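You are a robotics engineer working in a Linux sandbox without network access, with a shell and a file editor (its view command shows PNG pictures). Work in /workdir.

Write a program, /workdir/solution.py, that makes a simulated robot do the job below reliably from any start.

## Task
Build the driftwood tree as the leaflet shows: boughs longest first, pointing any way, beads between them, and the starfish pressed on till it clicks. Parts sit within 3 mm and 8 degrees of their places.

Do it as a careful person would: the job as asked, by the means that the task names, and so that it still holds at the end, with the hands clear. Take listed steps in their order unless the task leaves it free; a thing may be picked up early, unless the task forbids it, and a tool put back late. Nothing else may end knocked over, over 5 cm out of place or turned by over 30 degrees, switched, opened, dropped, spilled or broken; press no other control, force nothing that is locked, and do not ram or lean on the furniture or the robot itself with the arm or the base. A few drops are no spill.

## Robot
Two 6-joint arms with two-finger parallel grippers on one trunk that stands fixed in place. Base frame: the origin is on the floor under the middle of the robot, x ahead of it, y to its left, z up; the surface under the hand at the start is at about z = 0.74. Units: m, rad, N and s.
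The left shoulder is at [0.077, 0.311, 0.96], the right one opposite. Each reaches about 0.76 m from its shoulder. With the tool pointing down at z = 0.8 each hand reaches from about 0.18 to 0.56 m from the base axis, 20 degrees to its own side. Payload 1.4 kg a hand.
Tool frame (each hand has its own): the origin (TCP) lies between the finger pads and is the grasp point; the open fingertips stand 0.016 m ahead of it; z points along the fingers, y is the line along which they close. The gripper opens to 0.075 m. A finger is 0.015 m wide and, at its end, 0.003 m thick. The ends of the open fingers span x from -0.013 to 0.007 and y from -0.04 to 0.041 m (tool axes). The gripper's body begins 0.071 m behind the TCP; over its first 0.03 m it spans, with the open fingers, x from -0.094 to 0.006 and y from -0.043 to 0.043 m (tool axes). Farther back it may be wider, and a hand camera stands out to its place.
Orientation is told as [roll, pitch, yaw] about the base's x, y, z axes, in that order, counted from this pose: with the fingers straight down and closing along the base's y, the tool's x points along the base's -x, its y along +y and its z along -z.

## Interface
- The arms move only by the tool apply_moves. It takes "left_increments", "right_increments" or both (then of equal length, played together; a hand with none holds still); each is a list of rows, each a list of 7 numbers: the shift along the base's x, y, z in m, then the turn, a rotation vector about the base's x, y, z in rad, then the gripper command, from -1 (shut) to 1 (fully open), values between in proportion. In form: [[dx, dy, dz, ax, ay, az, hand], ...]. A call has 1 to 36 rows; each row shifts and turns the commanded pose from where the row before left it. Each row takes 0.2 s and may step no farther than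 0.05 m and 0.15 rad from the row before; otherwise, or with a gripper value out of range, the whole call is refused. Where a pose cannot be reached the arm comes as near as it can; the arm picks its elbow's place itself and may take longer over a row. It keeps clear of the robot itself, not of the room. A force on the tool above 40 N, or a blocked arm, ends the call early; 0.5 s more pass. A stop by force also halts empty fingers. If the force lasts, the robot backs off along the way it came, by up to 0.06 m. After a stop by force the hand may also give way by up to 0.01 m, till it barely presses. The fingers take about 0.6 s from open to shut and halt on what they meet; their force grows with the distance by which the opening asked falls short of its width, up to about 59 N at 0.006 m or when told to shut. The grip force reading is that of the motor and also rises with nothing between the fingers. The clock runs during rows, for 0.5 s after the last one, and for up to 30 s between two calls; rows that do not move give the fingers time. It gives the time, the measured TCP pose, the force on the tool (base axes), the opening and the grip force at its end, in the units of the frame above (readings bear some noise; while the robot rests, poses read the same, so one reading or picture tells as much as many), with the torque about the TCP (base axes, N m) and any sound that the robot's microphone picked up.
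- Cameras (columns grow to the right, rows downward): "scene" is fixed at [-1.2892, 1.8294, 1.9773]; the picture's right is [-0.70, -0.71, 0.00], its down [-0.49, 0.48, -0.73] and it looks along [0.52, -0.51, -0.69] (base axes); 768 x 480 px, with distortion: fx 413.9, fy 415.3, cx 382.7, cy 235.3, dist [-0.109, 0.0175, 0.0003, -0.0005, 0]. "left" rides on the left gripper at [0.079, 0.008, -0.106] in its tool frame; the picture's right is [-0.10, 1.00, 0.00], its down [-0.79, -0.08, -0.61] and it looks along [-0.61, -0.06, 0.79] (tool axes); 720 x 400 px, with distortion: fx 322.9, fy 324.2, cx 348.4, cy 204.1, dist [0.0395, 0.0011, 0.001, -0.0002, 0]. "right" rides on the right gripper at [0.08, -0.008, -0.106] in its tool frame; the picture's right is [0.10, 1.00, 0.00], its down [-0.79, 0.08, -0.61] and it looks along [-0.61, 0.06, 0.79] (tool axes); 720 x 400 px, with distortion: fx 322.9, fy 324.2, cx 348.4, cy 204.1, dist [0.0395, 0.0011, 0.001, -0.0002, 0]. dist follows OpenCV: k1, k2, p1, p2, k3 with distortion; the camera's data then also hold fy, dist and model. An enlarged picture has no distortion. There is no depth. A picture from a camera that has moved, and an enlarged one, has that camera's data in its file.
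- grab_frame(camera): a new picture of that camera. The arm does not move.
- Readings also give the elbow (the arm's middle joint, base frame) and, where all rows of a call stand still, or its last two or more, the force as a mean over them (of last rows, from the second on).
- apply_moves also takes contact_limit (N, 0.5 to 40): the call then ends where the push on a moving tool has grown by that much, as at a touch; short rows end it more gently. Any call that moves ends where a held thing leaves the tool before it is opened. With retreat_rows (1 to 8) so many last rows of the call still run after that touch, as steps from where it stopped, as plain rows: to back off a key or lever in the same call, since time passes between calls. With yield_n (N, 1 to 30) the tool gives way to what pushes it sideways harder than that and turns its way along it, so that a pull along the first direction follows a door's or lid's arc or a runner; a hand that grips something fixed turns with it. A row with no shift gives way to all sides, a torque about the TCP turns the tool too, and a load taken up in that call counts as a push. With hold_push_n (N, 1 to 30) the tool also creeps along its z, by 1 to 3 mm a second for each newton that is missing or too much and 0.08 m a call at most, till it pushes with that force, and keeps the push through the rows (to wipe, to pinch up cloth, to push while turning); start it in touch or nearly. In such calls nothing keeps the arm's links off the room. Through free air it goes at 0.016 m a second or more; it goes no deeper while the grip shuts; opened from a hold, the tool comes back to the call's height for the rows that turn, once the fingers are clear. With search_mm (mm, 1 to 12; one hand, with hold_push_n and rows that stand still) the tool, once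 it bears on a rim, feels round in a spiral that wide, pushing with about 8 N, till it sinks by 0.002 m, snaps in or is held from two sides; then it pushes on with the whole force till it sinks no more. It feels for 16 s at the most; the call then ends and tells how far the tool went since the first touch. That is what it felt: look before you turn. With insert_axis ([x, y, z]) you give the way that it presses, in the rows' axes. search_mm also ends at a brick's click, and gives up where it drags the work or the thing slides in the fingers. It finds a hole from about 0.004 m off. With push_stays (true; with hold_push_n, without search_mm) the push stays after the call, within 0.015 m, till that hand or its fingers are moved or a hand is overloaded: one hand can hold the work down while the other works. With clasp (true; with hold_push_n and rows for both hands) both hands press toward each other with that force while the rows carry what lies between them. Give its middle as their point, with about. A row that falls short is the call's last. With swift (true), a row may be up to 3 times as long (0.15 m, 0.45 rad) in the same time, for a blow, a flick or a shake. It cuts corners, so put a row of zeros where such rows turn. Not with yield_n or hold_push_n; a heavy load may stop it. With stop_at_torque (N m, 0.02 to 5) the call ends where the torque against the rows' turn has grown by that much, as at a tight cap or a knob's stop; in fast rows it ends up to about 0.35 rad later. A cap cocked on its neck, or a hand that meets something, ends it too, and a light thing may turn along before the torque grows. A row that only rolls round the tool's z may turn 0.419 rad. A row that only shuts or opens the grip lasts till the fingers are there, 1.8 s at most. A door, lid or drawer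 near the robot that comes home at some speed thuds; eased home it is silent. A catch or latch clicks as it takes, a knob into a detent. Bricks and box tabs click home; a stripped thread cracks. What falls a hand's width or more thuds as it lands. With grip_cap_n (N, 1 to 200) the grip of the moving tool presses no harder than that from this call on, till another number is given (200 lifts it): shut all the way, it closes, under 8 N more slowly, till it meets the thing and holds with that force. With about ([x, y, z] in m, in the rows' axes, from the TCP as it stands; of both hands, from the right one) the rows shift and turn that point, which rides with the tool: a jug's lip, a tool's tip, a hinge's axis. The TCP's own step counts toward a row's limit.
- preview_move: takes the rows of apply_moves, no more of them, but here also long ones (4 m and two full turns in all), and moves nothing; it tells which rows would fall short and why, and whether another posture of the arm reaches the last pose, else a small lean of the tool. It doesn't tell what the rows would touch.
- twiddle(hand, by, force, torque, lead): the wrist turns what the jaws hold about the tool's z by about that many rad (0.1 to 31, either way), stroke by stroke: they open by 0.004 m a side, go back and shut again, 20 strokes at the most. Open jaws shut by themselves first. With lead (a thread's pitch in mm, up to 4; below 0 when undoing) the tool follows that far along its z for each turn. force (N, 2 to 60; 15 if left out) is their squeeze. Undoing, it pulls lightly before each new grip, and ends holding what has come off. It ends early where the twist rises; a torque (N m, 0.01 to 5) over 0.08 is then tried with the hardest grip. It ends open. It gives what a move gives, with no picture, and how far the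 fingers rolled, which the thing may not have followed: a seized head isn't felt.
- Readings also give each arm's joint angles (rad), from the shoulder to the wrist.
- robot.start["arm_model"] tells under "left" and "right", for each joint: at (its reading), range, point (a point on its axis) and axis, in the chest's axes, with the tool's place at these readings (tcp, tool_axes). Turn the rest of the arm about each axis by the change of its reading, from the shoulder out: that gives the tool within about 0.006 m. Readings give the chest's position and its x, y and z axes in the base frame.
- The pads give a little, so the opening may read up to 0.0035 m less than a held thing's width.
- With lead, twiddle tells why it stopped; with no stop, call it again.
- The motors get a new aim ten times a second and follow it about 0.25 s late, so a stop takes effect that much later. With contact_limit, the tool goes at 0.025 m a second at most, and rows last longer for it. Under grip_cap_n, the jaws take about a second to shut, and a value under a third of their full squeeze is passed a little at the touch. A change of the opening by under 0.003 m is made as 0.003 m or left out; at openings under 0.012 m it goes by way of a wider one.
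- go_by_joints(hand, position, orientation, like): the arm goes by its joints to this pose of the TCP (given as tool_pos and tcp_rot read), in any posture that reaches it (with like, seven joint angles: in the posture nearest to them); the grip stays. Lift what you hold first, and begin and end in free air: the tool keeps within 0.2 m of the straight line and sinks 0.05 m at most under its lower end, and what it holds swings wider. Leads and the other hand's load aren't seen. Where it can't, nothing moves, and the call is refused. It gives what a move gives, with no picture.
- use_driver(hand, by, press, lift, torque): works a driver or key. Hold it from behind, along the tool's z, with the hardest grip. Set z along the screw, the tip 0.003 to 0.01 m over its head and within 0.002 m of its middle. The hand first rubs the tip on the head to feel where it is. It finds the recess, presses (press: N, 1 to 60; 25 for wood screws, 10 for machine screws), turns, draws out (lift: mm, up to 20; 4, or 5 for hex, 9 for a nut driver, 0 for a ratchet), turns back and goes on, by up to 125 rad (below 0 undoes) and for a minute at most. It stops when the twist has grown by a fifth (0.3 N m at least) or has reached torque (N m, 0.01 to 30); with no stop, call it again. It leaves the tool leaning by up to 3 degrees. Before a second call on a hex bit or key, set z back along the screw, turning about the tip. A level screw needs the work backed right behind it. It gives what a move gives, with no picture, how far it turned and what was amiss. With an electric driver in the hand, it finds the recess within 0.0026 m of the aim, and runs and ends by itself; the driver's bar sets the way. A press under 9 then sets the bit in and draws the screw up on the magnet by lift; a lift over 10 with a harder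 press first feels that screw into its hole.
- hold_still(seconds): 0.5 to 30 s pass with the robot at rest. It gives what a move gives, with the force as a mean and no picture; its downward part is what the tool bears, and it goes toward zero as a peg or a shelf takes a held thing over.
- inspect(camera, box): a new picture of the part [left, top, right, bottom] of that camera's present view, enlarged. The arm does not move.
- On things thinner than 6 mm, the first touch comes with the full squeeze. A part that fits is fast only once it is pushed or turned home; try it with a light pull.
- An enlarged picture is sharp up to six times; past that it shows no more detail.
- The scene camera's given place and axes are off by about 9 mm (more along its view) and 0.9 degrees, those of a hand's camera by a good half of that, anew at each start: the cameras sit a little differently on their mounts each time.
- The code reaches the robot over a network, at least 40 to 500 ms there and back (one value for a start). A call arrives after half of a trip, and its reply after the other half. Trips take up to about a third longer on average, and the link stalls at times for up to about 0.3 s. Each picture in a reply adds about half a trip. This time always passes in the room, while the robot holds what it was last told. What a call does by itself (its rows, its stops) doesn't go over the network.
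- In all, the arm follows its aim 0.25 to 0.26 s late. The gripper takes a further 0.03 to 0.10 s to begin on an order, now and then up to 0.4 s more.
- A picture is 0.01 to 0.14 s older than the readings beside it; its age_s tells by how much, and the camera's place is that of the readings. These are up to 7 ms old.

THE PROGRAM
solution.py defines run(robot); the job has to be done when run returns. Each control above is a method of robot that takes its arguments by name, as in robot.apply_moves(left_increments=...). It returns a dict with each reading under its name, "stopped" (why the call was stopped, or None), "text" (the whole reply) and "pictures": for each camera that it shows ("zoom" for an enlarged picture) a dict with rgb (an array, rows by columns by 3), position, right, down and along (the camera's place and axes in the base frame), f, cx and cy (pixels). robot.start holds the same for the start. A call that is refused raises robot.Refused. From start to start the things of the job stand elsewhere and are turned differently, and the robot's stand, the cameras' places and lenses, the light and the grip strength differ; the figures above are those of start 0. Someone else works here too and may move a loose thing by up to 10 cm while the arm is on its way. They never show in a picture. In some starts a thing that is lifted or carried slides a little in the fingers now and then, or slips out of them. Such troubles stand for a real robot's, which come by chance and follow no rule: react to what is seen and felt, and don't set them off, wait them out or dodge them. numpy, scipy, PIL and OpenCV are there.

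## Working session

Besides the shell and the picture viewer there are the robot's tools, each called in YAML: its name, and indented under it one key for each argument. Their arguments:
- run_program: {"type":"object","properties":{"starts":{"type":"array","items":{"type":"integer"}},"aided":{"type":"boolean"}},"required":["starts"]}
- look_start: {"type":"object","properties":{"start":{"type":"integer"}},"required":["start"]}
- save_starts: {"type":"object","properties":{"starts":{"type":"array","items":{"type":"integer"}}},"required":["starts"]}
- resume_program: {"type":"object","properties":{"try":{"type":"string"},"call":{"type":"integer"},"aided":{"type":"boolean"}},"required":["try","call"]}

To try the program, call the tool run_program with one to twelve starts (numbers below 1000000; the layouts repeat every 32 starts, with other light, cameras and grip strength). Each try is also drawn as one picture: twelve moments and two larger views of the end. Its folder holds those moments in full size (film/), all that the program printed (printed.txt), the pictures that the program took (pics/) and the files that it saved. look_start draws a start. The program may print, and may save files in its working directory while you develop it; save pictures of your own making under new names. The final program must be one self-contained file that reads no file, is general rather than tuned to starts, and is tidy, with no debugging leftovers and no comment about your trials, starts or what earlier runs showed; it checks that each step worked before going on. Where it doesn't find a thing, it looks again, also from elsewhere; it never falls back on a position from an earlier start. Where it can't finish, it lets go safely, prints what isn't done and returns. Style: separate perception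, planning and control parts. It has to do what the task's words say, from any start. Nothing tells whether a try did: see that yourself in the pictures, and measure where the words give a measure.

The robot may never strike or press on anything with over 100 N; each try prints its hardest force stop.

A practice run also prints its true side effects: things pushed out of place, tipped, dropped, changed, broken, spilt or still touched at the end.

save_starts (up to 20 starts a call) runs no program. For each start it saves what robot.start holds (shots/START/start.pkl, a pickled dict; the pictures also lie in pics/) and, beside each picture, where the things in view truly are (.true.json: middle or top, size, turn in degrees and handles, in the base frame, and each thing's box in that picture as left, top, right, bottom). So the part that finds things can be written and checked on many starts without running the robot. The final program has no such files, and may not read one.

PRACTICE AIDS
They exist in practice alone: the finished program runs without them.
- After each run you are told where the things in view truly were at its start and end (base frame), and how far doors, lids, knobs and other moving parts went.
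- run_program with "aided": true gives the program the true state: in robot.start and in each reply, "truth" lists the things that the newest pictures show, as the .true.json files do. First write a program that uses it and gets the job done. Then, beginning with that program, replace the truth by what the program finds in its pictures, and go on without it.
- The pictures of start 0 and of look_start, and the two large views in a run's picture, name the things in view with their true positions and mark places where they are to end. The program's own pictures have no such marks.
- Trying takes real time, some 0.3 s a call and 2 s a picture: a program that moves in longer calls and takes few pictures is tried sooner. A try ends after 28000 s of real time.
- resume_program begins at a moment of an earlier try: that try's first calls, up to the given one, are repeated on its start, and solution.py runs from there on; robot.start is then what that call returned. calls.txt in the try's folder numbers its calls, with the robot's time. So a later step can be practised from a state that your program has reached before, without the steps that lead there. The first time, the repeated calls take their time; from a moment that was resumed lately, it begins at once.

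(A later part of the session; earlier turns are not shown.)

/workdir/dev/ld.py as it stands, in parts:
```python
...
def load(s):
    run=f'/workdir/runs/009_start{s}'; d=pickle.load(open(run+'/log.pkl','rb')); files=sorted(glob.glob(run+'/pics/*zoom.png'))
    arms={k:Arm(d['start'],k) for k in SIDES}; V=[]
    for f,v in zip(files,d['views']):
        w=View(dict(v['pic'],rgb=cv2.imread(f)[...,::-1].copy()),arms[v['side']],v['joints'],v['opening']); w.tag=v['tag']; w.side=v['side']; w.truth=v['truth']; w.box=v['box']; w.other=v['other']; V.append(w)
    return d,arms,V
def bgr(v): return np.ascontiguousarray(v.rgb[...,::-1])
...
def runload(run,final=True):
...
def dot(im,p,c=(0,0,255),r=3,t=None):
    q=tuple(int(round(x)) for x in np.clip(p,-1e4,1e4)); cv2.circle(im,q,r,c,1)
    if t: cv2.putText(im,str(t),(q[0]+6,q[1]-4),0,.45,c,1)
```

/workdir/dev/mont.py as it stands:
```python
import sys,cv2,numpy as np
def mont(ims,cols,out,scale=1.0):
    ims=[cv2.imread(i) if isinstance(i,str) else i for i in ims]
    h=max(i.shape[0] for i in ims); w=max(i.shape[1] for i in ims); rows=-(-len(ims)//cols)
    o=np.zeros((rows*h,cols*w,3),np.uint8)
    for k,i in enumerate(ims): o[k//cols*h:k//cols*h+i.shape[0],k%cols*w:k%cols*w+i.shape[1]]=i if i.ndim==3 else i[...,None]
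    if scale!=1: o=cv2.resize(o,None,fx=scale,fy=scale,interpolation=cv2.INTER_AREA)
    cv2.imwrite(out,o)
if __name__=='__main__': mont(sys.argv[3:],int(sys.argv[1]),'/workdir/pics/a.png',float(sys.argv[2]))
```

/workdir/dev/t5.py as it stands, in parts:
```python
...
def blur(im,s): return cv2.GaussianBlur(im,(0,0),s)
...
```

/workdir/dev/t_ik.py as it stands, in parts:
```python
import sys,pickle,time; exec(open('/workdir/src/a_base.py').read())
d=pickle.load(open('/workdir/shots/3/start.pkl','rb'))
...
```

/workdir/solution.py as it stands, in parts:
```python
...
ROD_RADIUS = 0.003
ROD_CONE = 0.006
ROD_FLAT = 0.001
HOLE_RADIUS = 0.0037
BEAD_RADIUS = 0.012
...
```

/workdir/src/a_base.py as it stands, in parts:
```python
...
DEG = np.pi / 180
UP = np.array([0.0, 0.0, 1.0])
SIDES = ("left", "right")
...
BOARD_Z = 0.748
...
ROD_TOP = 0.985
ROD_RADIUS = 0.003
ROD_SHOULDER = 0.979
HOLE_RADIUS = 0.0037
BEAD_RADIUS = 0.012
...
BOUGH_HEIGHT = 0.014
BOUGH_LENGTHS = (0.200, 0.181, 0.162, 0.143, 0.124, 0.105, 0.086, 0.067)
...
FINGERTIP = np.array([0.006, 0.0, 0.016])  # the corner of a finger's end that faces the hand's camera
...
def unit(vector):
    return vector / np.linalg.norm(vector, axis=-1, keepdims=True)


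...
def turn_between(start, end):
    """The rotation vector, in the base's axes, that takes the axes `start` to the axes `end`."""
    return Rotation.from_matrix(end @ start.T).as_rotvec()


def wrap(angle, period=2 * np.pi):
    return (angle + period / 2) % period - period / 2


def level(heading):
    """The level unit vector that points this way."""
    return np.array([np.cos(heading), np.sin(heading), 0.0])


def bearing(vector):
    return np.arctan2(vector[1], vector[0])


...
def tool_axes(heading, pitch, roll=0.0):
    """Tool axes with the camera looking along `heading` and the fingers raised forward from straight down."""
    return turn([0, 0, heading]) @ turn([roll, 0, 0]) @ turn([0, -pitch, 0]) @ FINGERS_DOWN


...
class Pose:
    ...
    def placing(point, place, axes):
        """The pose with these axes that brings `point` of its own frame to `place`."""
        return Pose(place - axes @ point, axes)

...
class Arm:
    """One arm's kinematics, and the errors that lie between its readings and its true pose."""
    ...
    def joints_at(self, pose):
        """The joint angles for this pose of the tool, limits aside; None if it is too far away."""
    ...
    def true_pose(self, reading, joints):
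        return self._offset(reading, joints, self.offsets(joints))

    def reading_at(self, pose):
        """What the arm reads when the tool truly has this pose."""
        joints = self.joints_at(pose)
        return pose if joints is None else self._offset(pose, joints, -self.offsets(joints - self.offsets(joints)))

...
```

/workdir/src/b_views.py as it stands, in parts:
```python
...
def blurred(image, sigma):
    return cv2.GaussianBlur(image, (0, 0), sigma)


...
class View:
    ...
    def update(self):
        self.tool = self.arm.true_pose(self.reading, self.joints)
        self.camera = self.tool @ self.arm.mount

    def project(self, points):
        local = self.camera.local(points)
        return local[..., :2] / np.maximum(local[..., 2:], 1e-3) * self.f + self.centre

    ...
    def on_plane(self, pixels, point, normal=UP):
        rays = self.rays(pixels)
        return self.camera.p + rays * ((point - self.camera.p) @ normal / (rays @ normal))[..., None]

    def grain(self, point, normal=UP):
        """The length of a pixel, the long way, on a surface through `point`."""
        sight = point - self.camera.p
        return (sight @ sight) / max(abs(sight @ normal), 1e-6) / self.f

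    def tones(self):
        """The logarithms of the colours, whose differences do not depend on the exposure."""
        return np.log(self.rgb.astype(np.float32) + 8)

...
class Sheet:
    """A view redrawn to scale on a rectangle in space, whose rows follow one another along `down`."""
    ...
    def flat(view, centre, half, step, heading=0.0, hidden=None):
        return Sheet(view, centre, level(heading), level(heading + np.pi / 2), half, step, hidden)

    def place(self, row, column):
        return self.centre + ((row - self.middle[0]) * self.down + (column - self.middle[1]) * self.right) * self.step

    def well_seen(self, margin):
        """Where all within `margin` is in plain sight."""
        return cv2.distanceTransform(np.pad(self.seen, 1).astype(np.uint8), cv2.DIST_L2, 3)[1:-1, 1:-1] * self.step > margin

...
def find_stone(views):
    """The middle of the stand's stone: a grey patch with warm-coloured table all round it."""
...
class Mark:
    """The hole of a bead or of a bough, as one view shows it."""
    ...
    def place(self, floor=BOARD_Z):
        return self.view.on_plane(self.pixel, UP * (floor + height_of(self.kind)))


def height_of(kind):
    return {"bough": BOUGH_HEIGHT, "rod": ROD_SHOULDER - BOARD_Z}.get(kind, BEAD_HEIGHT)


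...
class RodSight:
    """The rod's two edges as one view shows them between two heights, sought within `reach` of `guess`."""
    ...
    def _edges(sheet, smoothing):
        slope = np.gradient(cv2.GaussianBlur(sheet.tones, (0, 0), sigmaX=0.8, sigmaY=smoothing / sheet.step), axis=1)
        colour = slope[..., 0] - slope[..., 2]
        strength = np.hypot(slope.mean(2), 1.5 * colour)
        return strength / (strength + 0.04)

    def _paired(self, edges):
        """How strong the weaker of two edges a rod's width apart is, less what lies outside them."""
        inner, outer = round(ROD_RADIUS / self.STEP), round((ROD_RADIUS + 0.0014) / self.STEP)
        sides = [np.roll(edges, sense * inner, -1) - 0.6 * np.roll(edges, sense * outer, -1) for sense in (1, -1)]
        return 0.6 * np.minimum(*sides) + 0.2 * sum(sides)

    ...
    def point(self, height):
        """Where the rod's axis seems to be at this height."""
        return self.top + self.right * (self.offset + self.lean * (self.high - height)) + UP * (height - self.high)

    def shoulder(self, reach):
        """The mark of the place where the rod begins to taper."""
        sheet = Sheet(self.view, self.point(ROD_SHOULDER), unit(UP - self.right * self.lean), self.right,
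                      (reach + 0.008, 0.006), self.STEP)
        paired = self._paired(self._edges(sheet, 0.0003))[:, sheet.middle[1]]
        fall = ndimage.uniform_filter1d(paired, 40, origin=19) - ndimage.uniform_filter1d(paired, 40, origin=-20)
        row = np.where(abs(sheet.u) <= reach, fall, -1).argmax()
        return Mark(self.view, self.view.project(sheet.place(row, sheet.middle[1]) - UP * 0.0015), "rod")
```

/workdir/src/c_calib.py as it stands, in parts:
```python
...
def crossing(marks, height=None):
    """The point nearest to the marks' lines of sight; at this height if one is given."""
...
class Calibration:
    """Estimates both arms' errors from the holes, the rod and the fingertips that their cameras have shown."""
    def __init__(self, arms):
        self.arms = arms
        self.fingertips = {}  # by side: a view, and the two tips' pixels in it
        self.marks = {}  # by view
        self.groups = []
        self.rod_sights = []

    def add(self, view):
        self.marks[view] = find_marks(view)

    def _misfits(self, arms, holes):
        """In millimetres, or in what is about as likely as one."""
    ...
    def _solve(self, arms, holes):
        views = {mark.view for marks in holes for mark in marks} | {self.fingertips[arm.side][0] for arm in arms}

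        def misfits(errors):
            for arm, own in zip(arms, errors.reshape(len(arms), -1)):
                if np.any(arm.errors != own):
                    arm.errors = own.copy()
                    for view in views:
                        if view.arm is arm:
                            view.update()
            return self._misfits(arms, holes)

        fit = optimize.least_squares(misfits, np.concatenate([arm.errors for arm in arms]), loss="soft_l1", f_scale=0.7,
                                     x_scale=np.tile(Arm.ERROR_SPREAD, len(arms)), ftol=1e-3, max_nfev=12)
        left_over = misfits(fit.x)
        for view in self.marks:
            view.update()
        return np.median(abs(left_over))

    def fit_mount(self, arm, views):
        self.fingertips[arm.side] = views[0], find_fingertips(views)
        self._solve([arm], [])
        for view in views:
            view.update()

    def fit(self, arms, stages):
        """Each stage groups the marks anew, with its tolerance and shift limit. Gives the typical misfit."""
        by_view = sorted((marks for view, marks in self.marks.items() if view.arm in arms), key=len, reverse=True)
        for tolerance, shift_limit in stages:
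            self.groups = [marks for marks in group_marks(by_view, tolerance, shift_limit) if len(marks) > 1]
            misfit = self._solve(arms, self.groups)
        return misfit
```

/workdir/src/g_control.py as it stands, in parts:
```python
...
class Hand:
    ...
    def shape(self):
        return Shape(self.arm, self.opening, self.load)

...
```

View /workdir/pics/a.png

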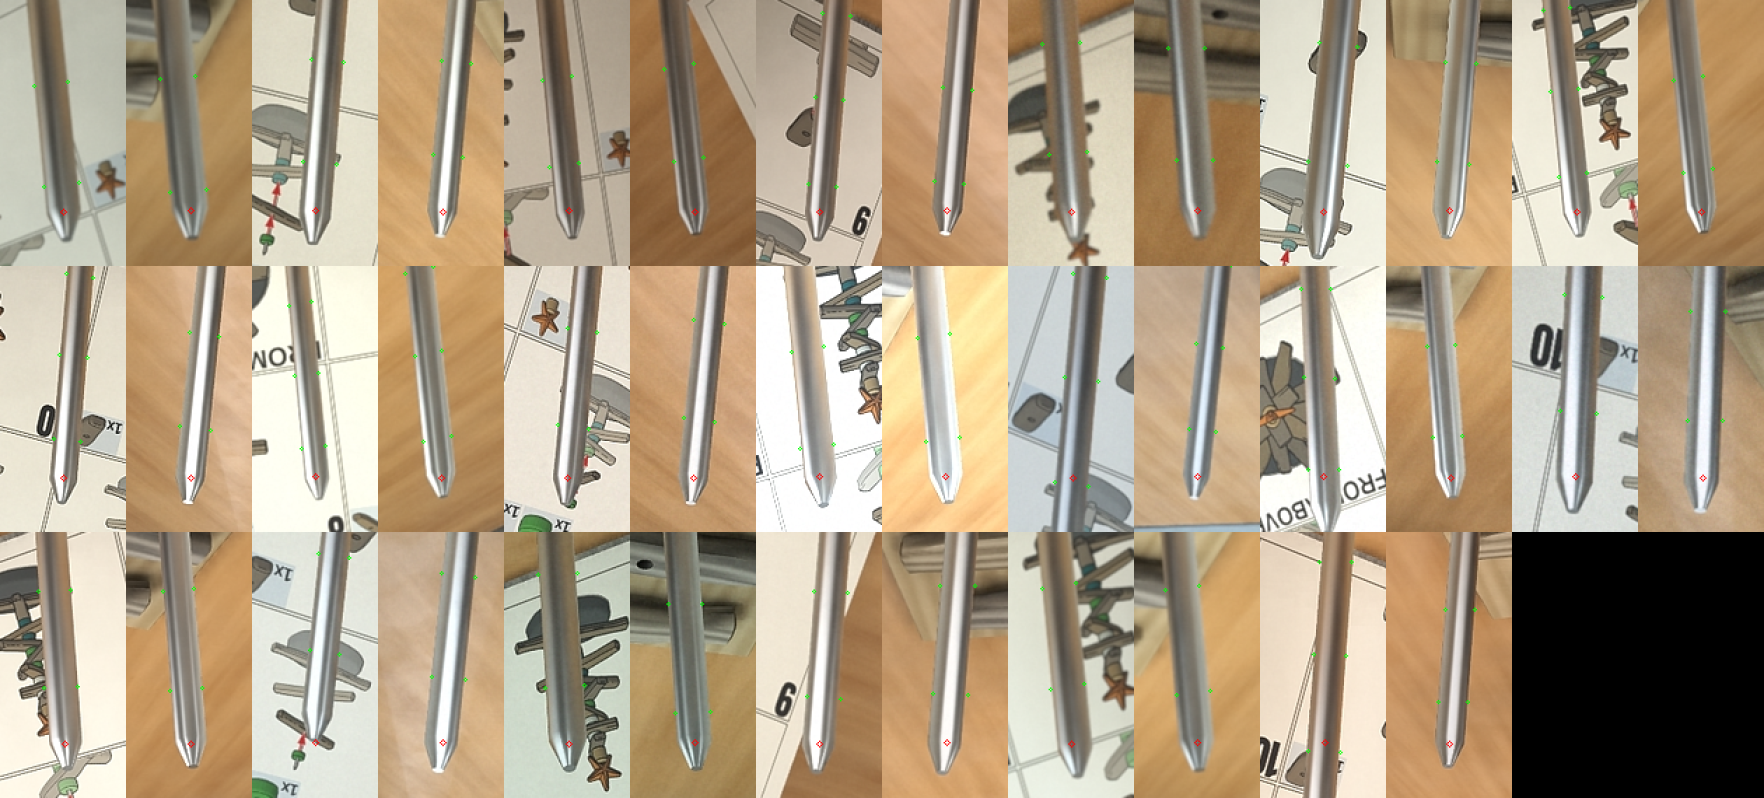

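```bash
cd /workdir && python3 - <<'E'
s=open('src/b_views.py').read()
a=s.index('    def shoulder(self, reach):')
s=s[:a]+'''    def tip(self, reach):
        """The mark of the rod's tip, sought within `reach` of its height: the cone's outline, and no more rod beyond it."""
        sheet = Sheet(self.view, self.point(ROD_TOP), unit(UP - self.right * self.lean), self.right, (reach + 0.016, 0.006), self.STEP)
        edges = self._edges(sheet, 0.0003)
        sight = unit(sheet.centre - self.view.camera.p)
        cone, shaft = round(ROD_CONE / self.STEP), round(0.008 / self.STEP)
        rows = np.flatnonzero(abs(sheet.u) <= reach)[:, None]
        widths = np.round(np.linspace(ROD_RADIUS, ROD_FLAT, cone) / self.STEP).astype(int)
        paired = self._paired(edges)[:, sheet.middle[1]]
        taper = [edges[rows + np.arange(-cone, 0), sheet.middle[1] + sense * widths].mean(1) for sense in (1, -1)]
        scores = (np.minimum(*taper) + paired[rows - cone - np.arange(shaft)].mean(1)
                  - 1.5 * np.maximum(paired[rows + np.arange(-cone // 3, shaft)], 0).mean(1))
        return Mark(self.view, self.view.project(sheet.place(rows[scores.argmax(), 0], sheet.middle[1])), "rod")
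'''
s=s.replace('''        sight = unit(sheet.centre - self.view.camera.p)
        cone,''','''        cone,''')
s=s.replace('"rod": ROD_SHOULDER - BOARD_Z','"rod": ROD_TOP - BOARD_Z')
open('src/b_views.py','w').write(s)
s=open('src/a_base.py').read()
s=s.replace('''ROD_SHOULDER = 0.979
''','''ROD_CONE = 0.006
ROD_FLAT = 0.001
''')
open('src/a_base.py','w').write(s)
s=open('src/c_calib.py').read()
s=s.replace("self.rod_sights = []","self.rod_tips = []")
s=s.replace('''            misfit = self._solve(arms, self.groups)''','''            tips = [mark for mark in self.rod_tips if mark.view.arm in arms]
            misfit = self._solve(arms, self.groups + [tips] * (len(tips) > 1))''')
s=s.replace('''        for view in self.marks:
            view.update()
        return np.median''','''        for view in self.marks:
            view.update()
        return np.median''')
open('src/c_calib.py','w').write(s)
E
cat > dev/t10.py <<'E'
exec(open('/workdir/dev/ld.py').read())
import copy
RUNS=['010_start0']+['011_start%d'%s for s in (2,3,5,6,9,11,14,16,17)]; ims=[]; out={}
for run in RUNS:
    d,arms,V=runload(run,False); cal=Calibration(list(arms.values())); W={k:[v for v in V if v.side==k] for k in SIDES}; o=[]
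    for k in SIDES:
        cal.fit_mount(arms[k],W[k][:5])
        for v in W[k]: v.update()
        for v in W[k][:11]: cal.add(v)
        m=cal.fit([arms[k]],((0.014,0.06),(0.008,0.02)))
        for v in W[k]: v.update()
        stone=find_stone([v for v in W[k] if v.n<10 or 1][:11])
        for v in W[k][11:]:
            r=RodSight(v,stone,0.93,0.97,0.025); sh=r.tip(0.025); cal.rod_tips.append(sh); o.append('%+.0f'%((v.on_plane(sh.pixel,stone,r.sight)[2]-ROD_TOP)*1e3))
            im=bgr(v).copy(); dot(im,sh.pixel,r=2)
            x,y=np.clip(sh.pixel.astype(int),[30,70],[690,379]); ims.append(im[y-70:y+20,x-30:x+30])
        cal.fit([arms[k]],((0.008,0.0),))
    m=cal.fit(cal.arms,((0.014,0.06),(0.006,0.0)))
    print(run,o,'%.2f'%m,len(cal.groups),crossing(cal.rod_tips),[len({x.view.arm for x in g}) for g in cal.groups].count(2))
    for v in V: v.rgb=np.zeros(v.rgb.shape[:2]+(0,),np.uint8)
    out[run]=(d['start']['truth'],cal)
pickle.dump(out,open('/workdir/dev/cals.pkl','wb'))
mont(ims,14,'/workdir/pics/a.png',2)
E
time python3 dev/t10.py
cat > dev/t11.py <<'E'
exec(open('/workdir/dev/ld.py').read())
import copy
def reference(T,cal):
    C=np.array([t['centre'][:2]+[t['foot_top_z'][1]] for t in T]); ref=copy.deepcopy(cal); G=[]
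    for g in ref.groups:
        p=crossing(g,.761); j=np.linalg.norm(C-p,axis=1).argmin()
        if np.linalg.norm(C[j]-p)<.028 and len(g)>2: G.append((g,C[j]))
    views={m.view for g,c in G for m in g}|{m.view for m in ref.rod_tips}|{f[0] for f in ref.fingertips.values()}
    def f(x):
        for a,e in zip(ref.arms,x.reshape(2,-1)): a.errors=e.copy()
        for v in views: v.update()
        return np.r_[ref._misfits(ref.arms,[ref.rod_tips]),np.concatenate([(m.view.project(c)-m.pixel)*300/m.view.f for g,c in G for m in g])]
    r=optimize.least_squares(f,np.concatenate([a.errors for a in ref.arms]),loss='soft_l1',f_scale=.7,x_scale=np.tile(Arm.ERROR_SPREAD,2),ftol=1e-4); f(r.x); return ref,C
if __name__=='__main__':
  for run,(T,cal) in pickle.load(open('/workdir/dev/cals.pkl','rb')).items():
    ref,C=reference(T,cal); rod,rodt=crossing(cal.rod_tips,ROD_TOP),crossing(ref.rod_tips,ROD_TOP); o=[]
    for a,b in zip(cal.arms,ref.arms):
        E=[]
        def err(p,pt,R):
            q=a.reading_at(Pose.placing(FINGERTIP,p,R)); j=a.joints_at(q)
            if j is None: return None
            tp=b.true_pose(q,j); return np.r_[(tp@FINGERTIP-pt)*1e3,turn_between(R,tp.R)/DEG]
        for g in cal.groups:
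            p=crossing(g,.761); j=np.linalg.norm(C-p,axis=1).argmin()
            if np.linalg.norm(C[j]-p)<.028 and len(g)>3 and (p[1]>rod[1])==(a.side=='left'): E.append(err(p,C[j],tool_axes(0,36*DEG)))
        E=np.array([e for e in E if e is not None]); hd=bearing(rod-a.shoulder)
        print(run[4:],a.side[0],'grasp',E.mean(0).round(1),'sd',E.std(0)[:3].round(1),'rod',[np.round(err(rod,rodt,tool_axes(hd,th*DEG)),1) for th in (42,90)],'abs',((rod-rodt)*1e3).round(0)[:2])
E
python3 dev/t11.py | sed 's/array//g; s/  */ /g'
```

```text
010_start0 ['-5', '-6', '-0', '+2'] 0.31 15 [0.5018 0.1557 0.9845] 2
011_start2 ['+1', '+1', '-3', '-4'] 0.27 17 [ 0.5199 -0.0081  0.9845] 3
011_start3 ['+0', '-1', '-3', '+0'] 0.34 18 [0.4434 0.1519 0.9846] 1
011_start5 ['-1', '-1', '+0', '+1'] 0.26 19 [0.5159 0.0458 0.9849] 0
011_start6 ['-1', '-1', '+1', '+2'] 0.30 18 [0.5175 0.1153 0.984 ] 4
011_start9 ['-3', '-3', '+1', '+1'] 0.27 21 [0.4559 0.2001 0.9849] 6
011_start11 ['-8', '-1', '+1', '+2'] 0.38 17 [0.4004 0.1892 0.9825] 5
011_start14 ['+2', '+1', '+3', '+3'] 0.34 15 [0.4015 0.1928 0.985 ] 5
011_start16 ['-0', '-5', '-3', '-1'] 0.36 17 [0.4948 0.1509 0.9844] 0
011_start17 ['+1', '+0', '+0', '-1'] 0.32 17 [0.5135 0.0389 0.9848] 0
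start0 l grasp [ 0.6 0.4 -1.4 0.1 -0.4 -1.8] sd [0.8 0.5 0.6] rod [([ 1.3, 0.1, -1.2, 0.1, -0. , -1. ]), ([ 3.1, -0.6, -2. , 0.3, 0.3, -0.9])] abs [-7. 10.]
real	1m20.697s
user	1m29.271s
sys	0m3.479s
Traceback (most recent call last):
  File "/workdir/dev/t11.py", line 27, in <module>
    print(run[4:],a.side[0],'grasp',E.mean(0).round(1),'sd',E.std(0)[:3].round(1),'rod',[np.round(err(rod,rodt,tool_axes(hd,th*DEG)),1) for th in (42,90)],'abs',((rod-rodt)*1e3).round(0)[:2])
                                                                                         ~~~~~~~~^^^^^^^^^^^^^^^^^^^^^^^^^^^^^^^^^^^^^^
TypeError: unsupported operand type(s) for *: 'NoneType' and 'float'
```

View /workdir/pics/a.png

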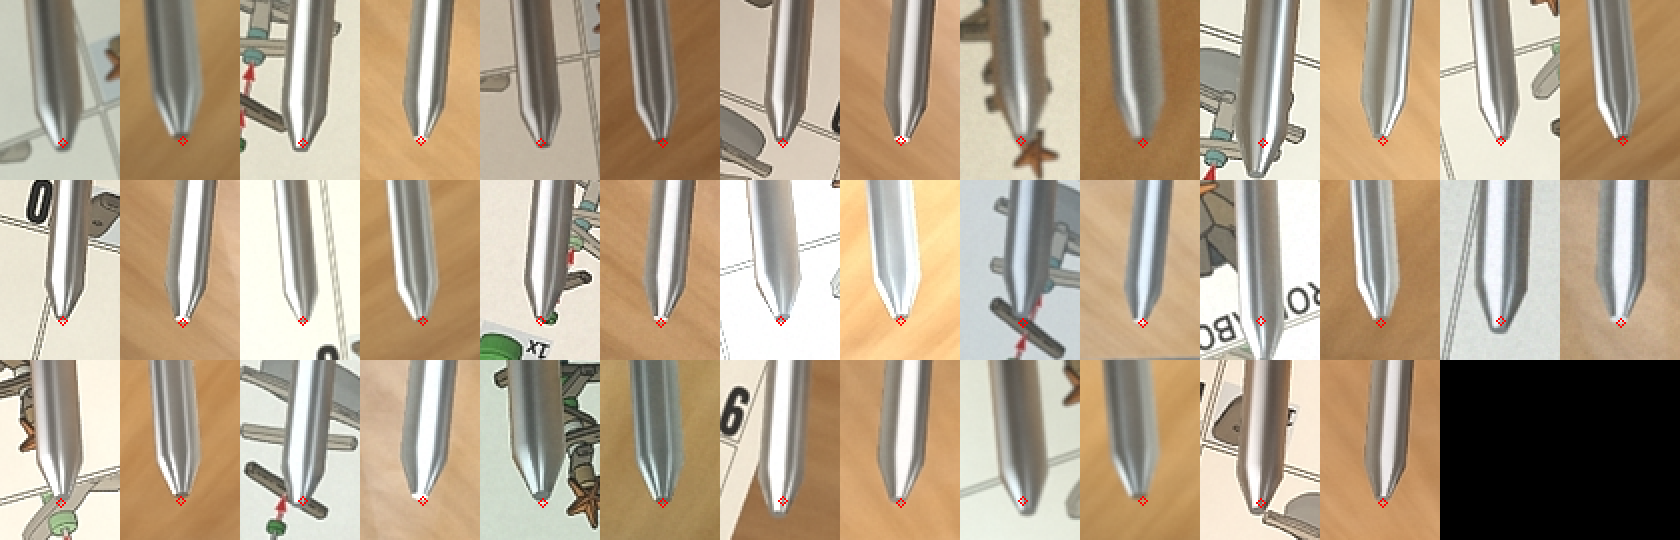

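```bash
cd /workdir && sed -i "s/\[np.round(err(rod,rodt,tool_axes(hd,th\*DEG)),1) for th in (42,90)\]/[np.round(e,1) for th in (42,90) for e in [err(rod,rodt,tool_axes(hd,th*DEG))] if e is not None]/" dev/t11.py && python3 dev/t11.py | sed 's/array//g; s/  */ /g'
```

```text
start0 l grasp [ 0.6 0.4 -1.4 0.1 -0.4 -1.8] sd [0.8 0.5 0.6] rod [([ 1.3, 0.1, -1.2, 0.1, -0. , -1. ]), ([ 3.1, -0.6, -2. , 0.3, 0.3, -0.9])] abs [-7. 10.]
start0 r grasp [ 0.2 0.1 0.4 0.1 0.1 -1.3] sd [0.7 0.5 1. ] rod [([-0. , -0.5, 0.6, 0. , 0. , -1.1])] abs [-7. 10.]
start2 l grasp [ 1.3 -0. 0.1 -0.1 0.2 0.1] sd [1.4 0.5 1.4] rod [([ 2.4, -1.3, -2.2, 0.1, 0.5, -0.2]), ([ 1.6, -0.7, -0.2, -0. , 0.1, -0.3])] abs [ 8. -2.]
start2 r grasp [ 1.4 0.2 -1.2 -0. 0.3 0.6] sd [1.2 0.6 1.3] rod [([ 3.2, 1.7, -2.1, -0.1, 0.3, 0.6]), ([ 3.4, 1.9, -1.6, -0.1, 0.3, 0.6])] abs [ 8. -2.]
start3 l grasp [-0.8 0.7 -0.5 -0.2 -0.3 -1.4] sd [0.6 1.2 0.6] rod [([-2.2, 2.6, 2.2, -0.1, 0.3, -0.3]), ([ 0.4, 1.6, -1.4, 0.4, 1. , -0.4])] abs [-17. 10.]
start3 r grasp [ 1.1 -0.3 -1.4 0. -0.2 -1.9] sd [0.6 0.3 0.8] rod [([ 0.6, -0.4, 0.4, 0.4, -0.1, -2.1]), ([ 2.3, 1.4, -0.8, 0.2, 0.1, -1.9])] abs [-17. 10.]
start5 l grasp [ 0.4 -0.2 -0.8 0.2 0.3 0. ] sd [1.4 0.4 1.4] rod [([-0.2, 0.4, -0.9, 0.3, 0.2, -0.2]), ([-0.7, 0.7, -0.4, 0.2, -0. , -0.1])] abs [ 3. -0.]
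start5 r grasp [ 0.2 0.3 -0.8 -0.2 0.4 -0. ] sd [1.3 0.6 1.4] rod [([-0.4, -0.9, 0. , -0.3, 0.2, 0.3]), ([-0.9, -1.3, -0.4, -0.3, 0.1, 0.2])] abs [ 3. -0.]
start6 l grasp [ 1.1 -2.3 -6.7 -0.4 3.6 4.1] sd [0. 0. 0.] rod [([-1.7, -0.8, -2. , 0.1, 2.5, 3.1]), ([ 3.1, -2.6, -11.9, 0.1, 3.2, 2.3])] abs [ 0. -22.]
start6 r grasp [-0.8 -0. -2. -0.3 -0.5 1.8] sd [0.6 0.5 0. ] rod [([-0.2, 1.5, -2.5, 0.6, 0.4, 1.1])] abs [ 0. -22.]
start9 l grasp [ 1.1 0.2 -1. 0.1 -0. -1. ] sd [0.7 0.6 1. ] rod [([ 1.2, -1. , -0.3, 0.2, 0.2, -0.7]), ([ 2.7, -1.4, -0.7, 0.3, 0.4, -0.6])] abs [-3. 4.]
start9 r grasp [ 0.6 0.7 0.8 0.4 -0.2 -0.5] sd [0.2 0.5 0.9] rod [([-1.8, -1.8, 2.9, 0.5, -0.4, -0.4])] abs [-3. 4.]
start11 l grasp [ 0.7 -0.4 -1.6 0. 0.1 0.2] sd [0.8 0.9 1.3] rod [([-1.2, 0.7, 1.9, 0.3, 0.4, 0.8]), ([0.1, 0.3, 1. , 0.6, 0.8, 1. ])] abs [-13. -3.]
start11 r grasp [-0.3 -0.7 -0.8 0.1 -0.6 -0.2] sd [0.2 1. 0.9] rod [([-2.7, -2. , 1.8, 0.9, -0.4, -1.3]), ([-0.4, 1.2, -0.5, 0.5, 0.3, -1. ])] abs [-13. -3.]
start14 l grasp [-0.3 0.5 -0.4 0.1 -0.1 -0.5] sd [0.9 0.9 0.9] rod [([-0.8, 0.5, 0.8, 0.2, 0.3, 0.3]), ([-0.1, 0.3, 0.6, 0.4, 0.7, 0.4])] abs [-10. 1.]
start14 r grasp [ 0.4 -0.9 -0.7 0.3 -0.5 -0.7] sd [0.5 0.4 0.8] rod [([-0.5, -0.7, 1.1, 0.6, -0.3, -1.1]), ([ 0.5, 0.7, 1.6, 0.7, -0.1, -0.9])] abs [-10. 1.]
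start16 l grasp [-0.8 0.6 -1. -0.4 -0.2 -1.1] sd [1.2 0.8 0.5] rod [([-2.8, 2.7, 0.9, -0.3, 0.1, -0.1]), ([ 0. , 1.7, -3.8, 0.2, 1.1, -0.3])] abs [-15. 8.]
start16 r grasp [-0.5 0.2 -1. -0.1 -0.5 -1.4] sd [0.5 0.6 0.8] rod [([ 2.8, 1.4, -0.6, 0.2, -0.1, -1.7])] abs [-15. 8.]
start17 l grasp [ 2.1 0.2 -2. -0.1 0.3 0.4] sd [1.6 0.5 1.5] rod [([ 0.9, 0.2, -4.7, 0.1, 0.5, 0.7]), ([ 2. , -0.5, -3.8, 0.1, 0.6, 0.5])] abs [-2. -4.]
start17 r grasp [-0. 0.8 -1.8 -0.5 -0.3 1.1] sd [1.3 0.6 0.8] rod [([ 2.6, 0.9, -1.4, -0.2, -0.6, 0.3]), ([ 4.6, 2.5, -3. , -0.5, 0. , -0.1])] abs [-2. -4.]
```

```bash
cd /workdir && cat >> src/b_views.py <<'E'


def bough_heading(views, hole):
    """The way that a bough's edges and grain run near its hole."""
    total = 0j
    for view in views:
        sheet = Sheet.flat(view, hole, (0.04, 0.04), 0.001)
        along, across = np.gradient(blurred(sheet.tones.mean(2), 1.2))
        radius = np.hypot(*np.meshgrid(sheet.u, sheet.v))
        total += np.sum((along + 1j * across)[sheet.well_seen(0.003) & (radius > 0.007) & (radius < 0.03)] ** 2)
    heading = np.angle(total) / 2 + np.pi / 2
    total = 0j
    for view in views:
        sheet = Sheet.flat(view, hole, (0.06, 0.018), 0.001, heading)
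        along, across = np.gradient(blurred(sheet.tones.mean(2), 1.2))
        edges = (across - 1j * along)[sheet.well_seen(0.003) & (np.hypot(sheet.u[:, None], sheet.v) > 0.007)]
        total += np.sum(edges[abs(edges.imag) < 0.5 * abs(edges.real)] ** 2)
    return wrap(heading + np.angle(total) / 2, np.pi)


def bough_length_scores(views, hole, heading, others):
    """How well each of the kit's lengths fits: a bough is greyer than the ground, and streaked along its length."""
    scores = np.zeros(len(BOUGH_LENGTHS))
    for view in views:
        sheet = Sheet.flat(view, hole, (0.125, 0.026), 0.001, heading)
        seen = sheet.well_seen(0.0015)
        for other in others:
            seen &= np.linalg.norm((sheet.points - other)[..., :2], axis=2) > BEAD_RADIUS + 0.004
        band, core, flank = abs(sheet.v) < 0.016, abs(sheet.v) < 0.008, abs(sheet.v) > 0.019
        usable = seen[:, band].mean(1) > 0.9
        middle = usable & (abs(sheet.u) < 0.028) & (abs(sheet.u) > 0.006)
        if middle.sum() < 15 or not seen[:, flank].any():
            continue
        streaks = abs(np.gradient(cv2.GaussianBlur(sheet.tones.mean(2), (0, 0), sigmaX=0.8, sigmaY=1.5), axis=1))[:, band].mean(1)
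        warmth = sheet.tones[..., 0] - sheet.tones[..., 2]
        grey = np.median(warmth[:, flank][seen[:, flank]]) - warmth[:, core].mean(1)
        grey_share = np.clip((np.median(grey[middle]) - 0.05) * 5, 0, 0.5)
        profile = ((1 - grey_share) * np.clip(streaks / np.median(streaks[middle]), 0, 1)
                   + grey_share * np.clip(grey / max(np.median(grey[middle]), 0.05), 0, 1))
        evidence = np.where(usable, profile - 0.55, 0) * min(0.0012 / view.grain(hole), 1)
        eye = view.camera.p - hole
        for k, length in enumerate(BOUGH_LENGTHS):
            ends = np.array([-length, length]) / 2
            feet = ends + (eye @ level(heading) - ends) * 0.7 * BOUGH_HEIGHT / eye[2]
            scores[k] += evidence[(sheet.u > min(ends[0], feet[0])) & (sheet.u < max(ends[1], feet[1]))].sum()
    return scores - scores.max()
E
cat > dev/t12.py <<'E'
exec(open('/workdir/dev/ld.py').read())
RUNS=['010_start0']+['011_start%d'%s for s in (2,3,5,6,9,11,14,16,17)]
CAL=pickle.load(open('/workdir/dev/cals.pkl','rb'))
def loadcal(run):
    d,arms,V=runload(run,False); T,cal=CAL[run]
    for a in cal.arms: arms[a.side].errors=a.errors
    for v in V: v.update()
    return d,arms,V,T,cal
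if __name__=='__main__':
  for run in RUNS:
    d,arms,V,T,cal=loadcal(run); P=[(crossing(g),g) for g in cal.groups]; rod=crossing(cal.rod_tips)
    C=np.array([t['centre'] for t in T]); print(run,'odd:',[(g[0].kind,len(g),p.round(3).tolist()) for p,g in P if len(g)<3 or abs(p[2]-.761)>.003]); o=[]
    beads=[p for p,g in P if g[0].kind!='bough']
    for p,g in P:
        if g[0].kind!='bough' or abs(p[2]-.761)>.004: continue
        W=[V[m.view.n] for m in g]; hd=bough_heading(W,p); sc=bough_length_scores(W,p,hd,beads)
        B=[t for t in T if 'bough' in t['name']]; t=min(B,key=lambda t:np.linalg.norm(np.array(t['centre'])-p))
        o.append('%d:%d(%.0f,%+.0f)'%(t['size'][0]*1e3,BOUGH_LENGTHS[sc.argmax()]*1e3,-np.sort(sc)[-2],wrap(hd-t['yaw']*DEG,np.pi)/DEG))
    print('   ',*o)
E
python3 dev/t12.py
```

```text
010_start0 odd: [('bough', 2, [0.579, 0.004, 0.763])]
    181:181(8,-1) 162:162(3,-0) 105:105(2,-1) 67:67(36,-2) 200:181(1,+0) 143:124(3,+1) 124:105(1,+0) 86:86(6,-3)
011_start2 odd: [('bough', 5, [0.514, -0.006, 0.774]), ('bough', 2, [0.459, -0.079, 0.762])]
    181:181(6,-3) 162:162(11,-3) 105:105(1,-2) 67:67(39,-4) 86:86(17,-6) 86:86(1,-30) 200:200(3,-2) 124:124(7,-1) 143:143(9,-1)
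011_start3 odd: [('bough', 4, [0.328, 0.026, 0.741]), ('white', 4, [0.661, -0.071, 0.755]), ('bough', 2, [0.443, 0.148, 0.77])]
    162:162(5,-0) 181:181(7,-1) 67:67(35,-3) 105:105(8,-1) 200:200(2,-0) 143:143(6,+1) 124:124(2,+1) 86:86(13,-4)
011_start5 odd: [('bough', 3, [0.517, 0.04, 0.768]), ('bough', 2, [0.517, 0.037, 0.768]), ('white', 2, [0.737, -0.132, 0.757])]
    86:143(1,+41) 181:181(4,-2) 162:162(5,-2) 105:86(2,-2) 67:67(44,-4) 200:200(0,-1) 143:143(7,+0) 124:124(5,-0) 86:86(20,-4)
011_start6 odd: [('bough', 2, [0.519, 0.108, 0.767]), ('bough', 2, [0.669, -0.004, 0.757]), ('bough', 3, [0.358, -0.026, 0.75])]
    143:124(1,-4) 105:181(2,-8) 67:67(44,-8) 67:162(0,-2) 86:86(4,-9) 105:86(7,-6) 200:181(4,-5) 124:105(2,-4) 86:105(1,+63)
011_start9 odd: [('white', 2, [0.312, 0.064, 0.745]), ('white', 3, [0.322, 0.083, 0.746]), ('bough', 5, [0.468, 0.335, 0.754]), ('bough', 2, [0.361, 0.08, 0.756]), ('bough', 3, [0.457, 0.201, 0.77]), ('bough', 2, [0.456, 0.197, 0.769])]
    181:181(6,-1) 67:67(47,-2) 105:105(1,-1) 162:143(0,-1) 86:86(8,-4) 200:181(7,-1) 143:124(1,+0) 124:105(2,-0)
011_start11 odd: [('bough', 3, [0.389, 0.07, 0.75]), ('bough', 2, [0.373, -0.028, 0.752])]
    181:181(1,-3) 162:162(4,-2) 105:86(3,-3) 67:67(49,-4) 143:124(1,-1) 86:86(9,-5) 200:181(3,-2) 124:124(3,-0)
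011_start14 odd: []
    181:181(3,-3) 162:162(4,-2) 143:124(1,+0) 105:105(2,-2) 67:67(52,-3) 86:86(9,-4) 200:181(4,-1) 124:124(3,+0)
011_start16 odd: [('bough', 2, [0.495, 0.148, 0.768]), ('bough', 2, [0.356, -0.02, 0.746])]
    181:181(6,-2) 162:162(5,-1) 105:105(2,-2) 67:67(22,-2) 200:181(3,-1) 143:124(7,-0) 124:105(3,-1) 86:86(6,-5)
011_start17 odd: [('bough', 3, [0.43, -0.064, 0.751]), ('white', 2, [0.711, -0.136, 0.753])]
    181:181(10,-2) 162:162(20,-2) 105:105(6,-2) 67:67(35,-4) 143:143(8,-3) 124:124(11,-3) 200:200(5,-3) 86:86(19,-7)
```

```bash
cd /workdir && cat > dev/t13.py <<'E'
__name__='x'; exec(open('/workdir/dev/t12.py').read())
ims=[]
for run in ('010_start0','011_start9'):
    d,arms,V,T,cal=loadcal(run); P=[(crossing(g),g) for g in cal.groups]
    for p,g in P:
        if g[0].kind!='bough' or abs(p[2]-.761)>.004 or len(g)<4: continue
        W=[V[m.view.n] for m in g]; hd=bough_heading(W,p); W.sort(key=lambda v:v.grain(p))
        B=[t for t in T if 'bough' in t['name']]; t=min(B,key=lambda t:np.linalg.norm(np.array(t['centre'])-p))
        for v in W[:3:2]:
            s=Sheet.flat(v,p,(0.125,0.026),0.0005,hd); im=np.ascontiguousarray(np.clip(np.exp(s.tones)-8,0,255).astype(np.uint8)[...,::-1]); im[~s.seen]//=3
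            for sg in(-1,1): r=int(s.middle[0]+sg*t['size'][0]/2/s.step); im[r,:12]=im[r,-12:]=(0,0,255)
            ims.append(im)
mont(ims,16,'/workdir/pics/a.png',1)
E
python3 dev/t13.py
```

```text
(no output)
```

View /workdir/pics/a.png

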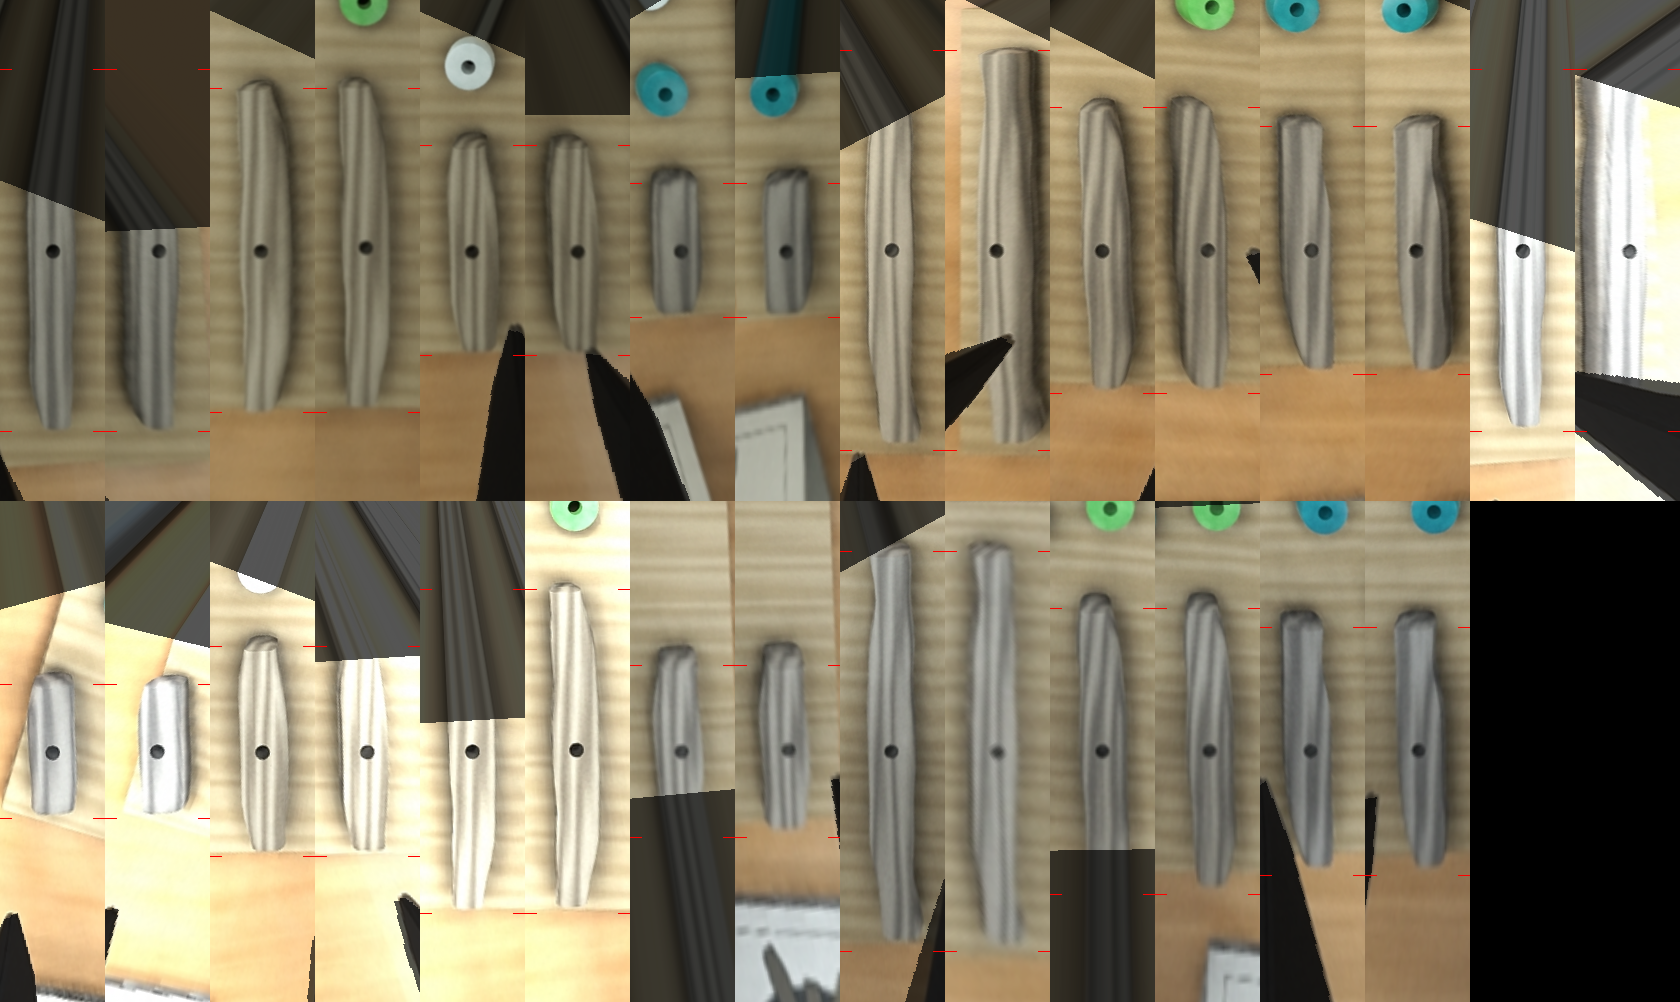

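```bash
cd /workdir && python3 - <<'E'
s=open('src/b_views.py').read()
a=s.index('def bough_heading(')
s=s[:a]+'''def bough_heading(views, hole):
    """Roughly the way that a bough's edges and grain run near its hole."""
    total = 0j
    for view in views:
        sheet = Sheet.flat(view, hole, (0.035, 0.035), 0.001)
        along, across = np.gradient(blurred(sheet.tones.mean(2), 1.2))
        radius = np.hypot(*np.meshgrid(sheet.u, sheet.v))
        total += np.sum((along + 1j * across)[sheet.well_seen(0.003) & (radius > 0.007) & (radius < 0.03)] ** 2)
    return wrap(np.angle(total) / 2 + np.pi / 2, np.pi)


def bough_reaches(view, hole, heading, others):
    """How far a bough reaches from its hole, for each end in sight. It is streaked, and greyer than the ground."""
    sheet = Sheet.flat(view, hole, (0.125, 0.03), 0.001, heading)
    seen = sheet.well_seen(0.0015)
    for other in others:
        seen &= np.linalg.norm((sheet.points - other)[..., :2], axis=2) > BEAD_RADIUS + 0.004
    band = abs(sheet.v) < 0.019
    usable = seen[:, band].mean(1) > 0.85
    middle = usable & (abs(sheet.u) < 0.028) & (abs(sheet.u) > 0.006)
    if middle.sum() < 15:
        return []
    slope = np.gradient(cv2.GaussianBlur(sheet.tones.mean(2), (0, 0), sigmaX=0.8, sigmaY=1.5), axis=1)
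    slope = np.where(seen, slope, 0)[:, band]
    streaks = np.minimum(np.maximum(slope, 0).sum(1), np.maximum(-slope, 0).sum(1))
    warmth = cv2.blur(sheet.tones[..., 0] - sheet.tones[..., 2], (9, 3))
    grey = np.minimum(warmth[:, :10].max(1), warmth[:, -10:].max(1)) - warmth[:, abs(sheet.v) < 0.01].min(1)
    grey_share = np.clip((np.median(grey[middle]) - 0.06) * 5, 0, 0.5)
    profile = ((1 - grey_share) * np.clip(streaks / np.median(streaks[middle]), 0, 1)
               + grey_share * np.clip(grey / max(np.median(grey[middle]), 0.05), 0, 1))
    evidence, eye, reaches = np.where(usable, profile - 0.48, -0.01), view.camera.p - hole, []
    for sense in (1, -1):
        outward = slice(sheet.middle[0], None, sense)
        end = int(np.cumsum(evidence[outward]).argmax())
        if 25 < end < 118 and usable[outward][end - 4:end + 7].all():
            reach, toward = end * sheet.step, sense * eye @ level(heading)
            reaches.append(reach + 0.003 - max(toward - reach, 0) * 0.6 * BOUGH_HEIGHT / eye[2])
    return reaches
'''
open('src/b_views.py','w').write(s)
s=open('dev/t12.py').read()
a=s.index("if __name__")
s=s[:a]+'''if __name__=='__main__':
  E={}
  for run in RUNS:
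    d,arms,V,T,cal=loadcal(run); P=[(crossing(g),g) for g in cal.groups]; rod=crossing(cal.rod_tips); o=[]
    beads=[p for p,g in P if g[0].kind!='bough']; P=[(p,g) for p,g in P if g[0].kind=='bough' and abs(p[2]-.761)<.004 and len(g)>2]
    B=sorted([t for t in T if 'bough' in t['name']],key=lambda t:t['centre'][1]); P.sort(key=lambda x:x[0][1])
    for p,g in P:
        W=[v for v in V if v.arm.side==g[0].view.arm.side and v.grain(p)<.002 and 'run' in v.who and v.f<1000]; hd=bough_heading([V[m.view.n] for m in g],p); R=[r for v in W for r in bough_reaches(v,p,hd,beads)]
        t=B[[id(x[0]) for x in P].index(id(p))] if len(P)==8 else min(B,key=lambda t:np.linalg.norm(np.array(t['centre'])-p))
        e=(np.array(R)*2-t['size'][0])*1e3; E.setdefault(t['size'][0],[]).append(wrap(hd-t['yaw']*DEG,np.pi)/DEG)
        o.append('%d:%+.0f[%d,%d]'%(t['size'][0]*1e3,np.median(e),len(e),(abs(e)>10).sum()))
    print(run[4:],*o)
  for k in sorted(E): print(k,np.round(E[k]))
'''
open('dev/t12.py','w').write(s)
E
python3 dev/t12.py
```

```text
start0 200:-2[5,0] 124:+2[9,1] 143:+3[9,1] 67:+7[8,3] 162:+6[11,1] 105:-0[5,0] 181:+3[3,1]
start2 200:+0[7,0] 124:+4[9,2] 143:+5[9,1] 86:+8[2,1] 67:+7[10,5] 162:+4[9,1] 105:+4[6,1] 181:+3[4,0]
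start3 200:-2[5,0] 124:+0[9,1] 143:+1[9,1] 86:+2[7,0] 67:+8[9,2] 162:+3[17,2] 105:+3[10,1] 181:+5[5,0]
start5 200:-1[4,0] 124:+6[1,0] 143:+3[9,1] 86:+3[8,1] 86:+64[1,1] 67:+7[10,5] 162:+4[9,0] 105:+1[7,0] 181:+3[4,0]
start6 200:+nan[0,0] 124:+5[9,1] 143:+3[3,0] 86:+37[2,1] 67:+6[10,5] 162:+4[9,1] 105:+3[10,2] 181:+1[4,0]
start9 200:-6[3,1] 124:+6[6,1] 143:+7[9,1] 86:+nan[0,0] 67:+1[10,1] 162:-8[15,7] 105:-1[5,1] 181:+1[4,0]
start11 200:+14[1,1] 124:+4[8,1] 143:+3[2,0] 86:+4[2,0] 67:+6[16,3] 162:+2[17,2] 105:-3[11,1] 181:-1[5,0]
start14 200:-6[11,1] 124:+3[8,1] 143:+1[2,0] 86:+2[1,0] 67:+7[16,6] 162:+2[16,2] 105:+0[6,0] 181:-1[6,0]
start16 200:-4[2,0] 124:+5[9,1] 143:+4[9,1] 86:+7[3,0] 67:+5[7,1] 162:+4[11,1] 105:+2[5,0] 181:+4[4,1]
start17 200:+2[4,0] 124:+5[8,2] 143:+5[9,1] 86:+6[8,0] 67:+8[8,4] 162:+7[9,1] 105:+11[2,2] 181:+5[8,2]
0.067 [ -3.  -6.  -3.  -6. -10.  -2.  -6.  -4.  -3.  -6.]
0.086 [-4. -1. -1. 33. -7. -2. -4. -4. -2. -4.]
0.105 [ 0. -1. -0. -1. -5.  1. -2. -1. -1. -2.]
0.124 [ 1. -2.  1. -0. -4. -0. -1. -1. -1. -3.]
0.143 [ 2. -1.  2.  1. -3.  1. -0. -0.  1. -2.]
0.162 [-0. -2. -1. -1. -5. -1. -2. -1. -1. -2.]
0.181 [-0. -2. -1. -2. -5. -0. -3. -2. -1. -2.]
0.2 [ 1. -2.  1. -0. -4.  0. -1. -1.  0. -3.]
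numpy/_core/fromnumeric.py:3860: RuntimeWarning: Mean of empty slice.
  return _methods._mean(a, axis=axis, dtype=dtype,
numpy/_core/_methods.py:144: RuntimeWarning: invalid value encountered in scalar divide
  ret = ret.dtype.type(ret / rcount)
```

```bash
cd /workdir && sed -i 's/reaches.append(reach + 0.003 -/reaches.append(reach + 0.0015 -/' src/b_views.py && cat > dev/t14.py <<'E'
__name__='x'; exec(open('/workdir/dev/t12.py').read())
ims=[]
for run in RUNS:
    d,arms,V,T,cal=loadcal(run); t=[t for t in T if 'star' in t['name']][0]
    b=min([t for t in T if 'bead' in t['name']],key=lambda b:np.linalg.norm(np.array(b['centre'])-t['centre'])); P=np.array([crossing(g,.76) for g in cal.groups if g[0].kind==b['name'].split()[0]])
    off=P[np.linalg.norm(P-b['centre'],axis=1).argmin()]-b['centre']; p=np.array(t['centre'])+off*[1,1,0]+[0,0,.003]
    W=sorted([v for v in V if v.f<1000 and Sheet.flat(v,p,(.035,.035),.005).seen.mean()>.9],key=lambda v:v.grain(p))
    print(run,t['yaw'],t['tilt'],t['centre'],len(W))
    for v in W[:2]:
        s=Sheet.flat(v,p,(0.05,0.05),0.0003,t['yaw']*DEG); im=np.ascontiguousarray(np.clip(np.exp(s.tones)-8,0,255).astype(np.uint8)[...,::-1]); dot(im,s.middle); cv2.putText(im,run[4:],(5,15),0,.5,(0,0,0))
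        e=(v.camera.p-p)/(v.camera.p-p)[2]*.01/s.step; cv2.line(im,(30,300),(int(30+e@s.right),int(300+e@s.down)),(255,0,0),2); ims.append(im)
mont(ims,6,'/workdir/pics/a.png',.95)
E
python3 dev/t14.py
```

```text
010_start0 -100.0 105 [0.43, -0.014, 0.756] 11
011_start2 -172.0 104 [0.433, -0.137, 0.756] 11
011_start3 -165.0 104 [0.357, 0.01, 0.748] 9
011_start5 98.0 104 [0.429, -0.081, 0.748] 10
011_start6 22.0 91 [0.383, -0.03, 0.751] 12
011_start9 -52.0 104 [0.331, 0.064, 0.748] 9
011_start11 -161.0 114 [0.378, 0.073, 0.753] 10
011_start14 -135.0 108 [0.327, 0.051, 0.755] 8
011_start16 50.0 89 [0.399, -0.036, 0.752] 12
011_start17 15.0 90 [0.451, -0.088, 0.752] 9
```

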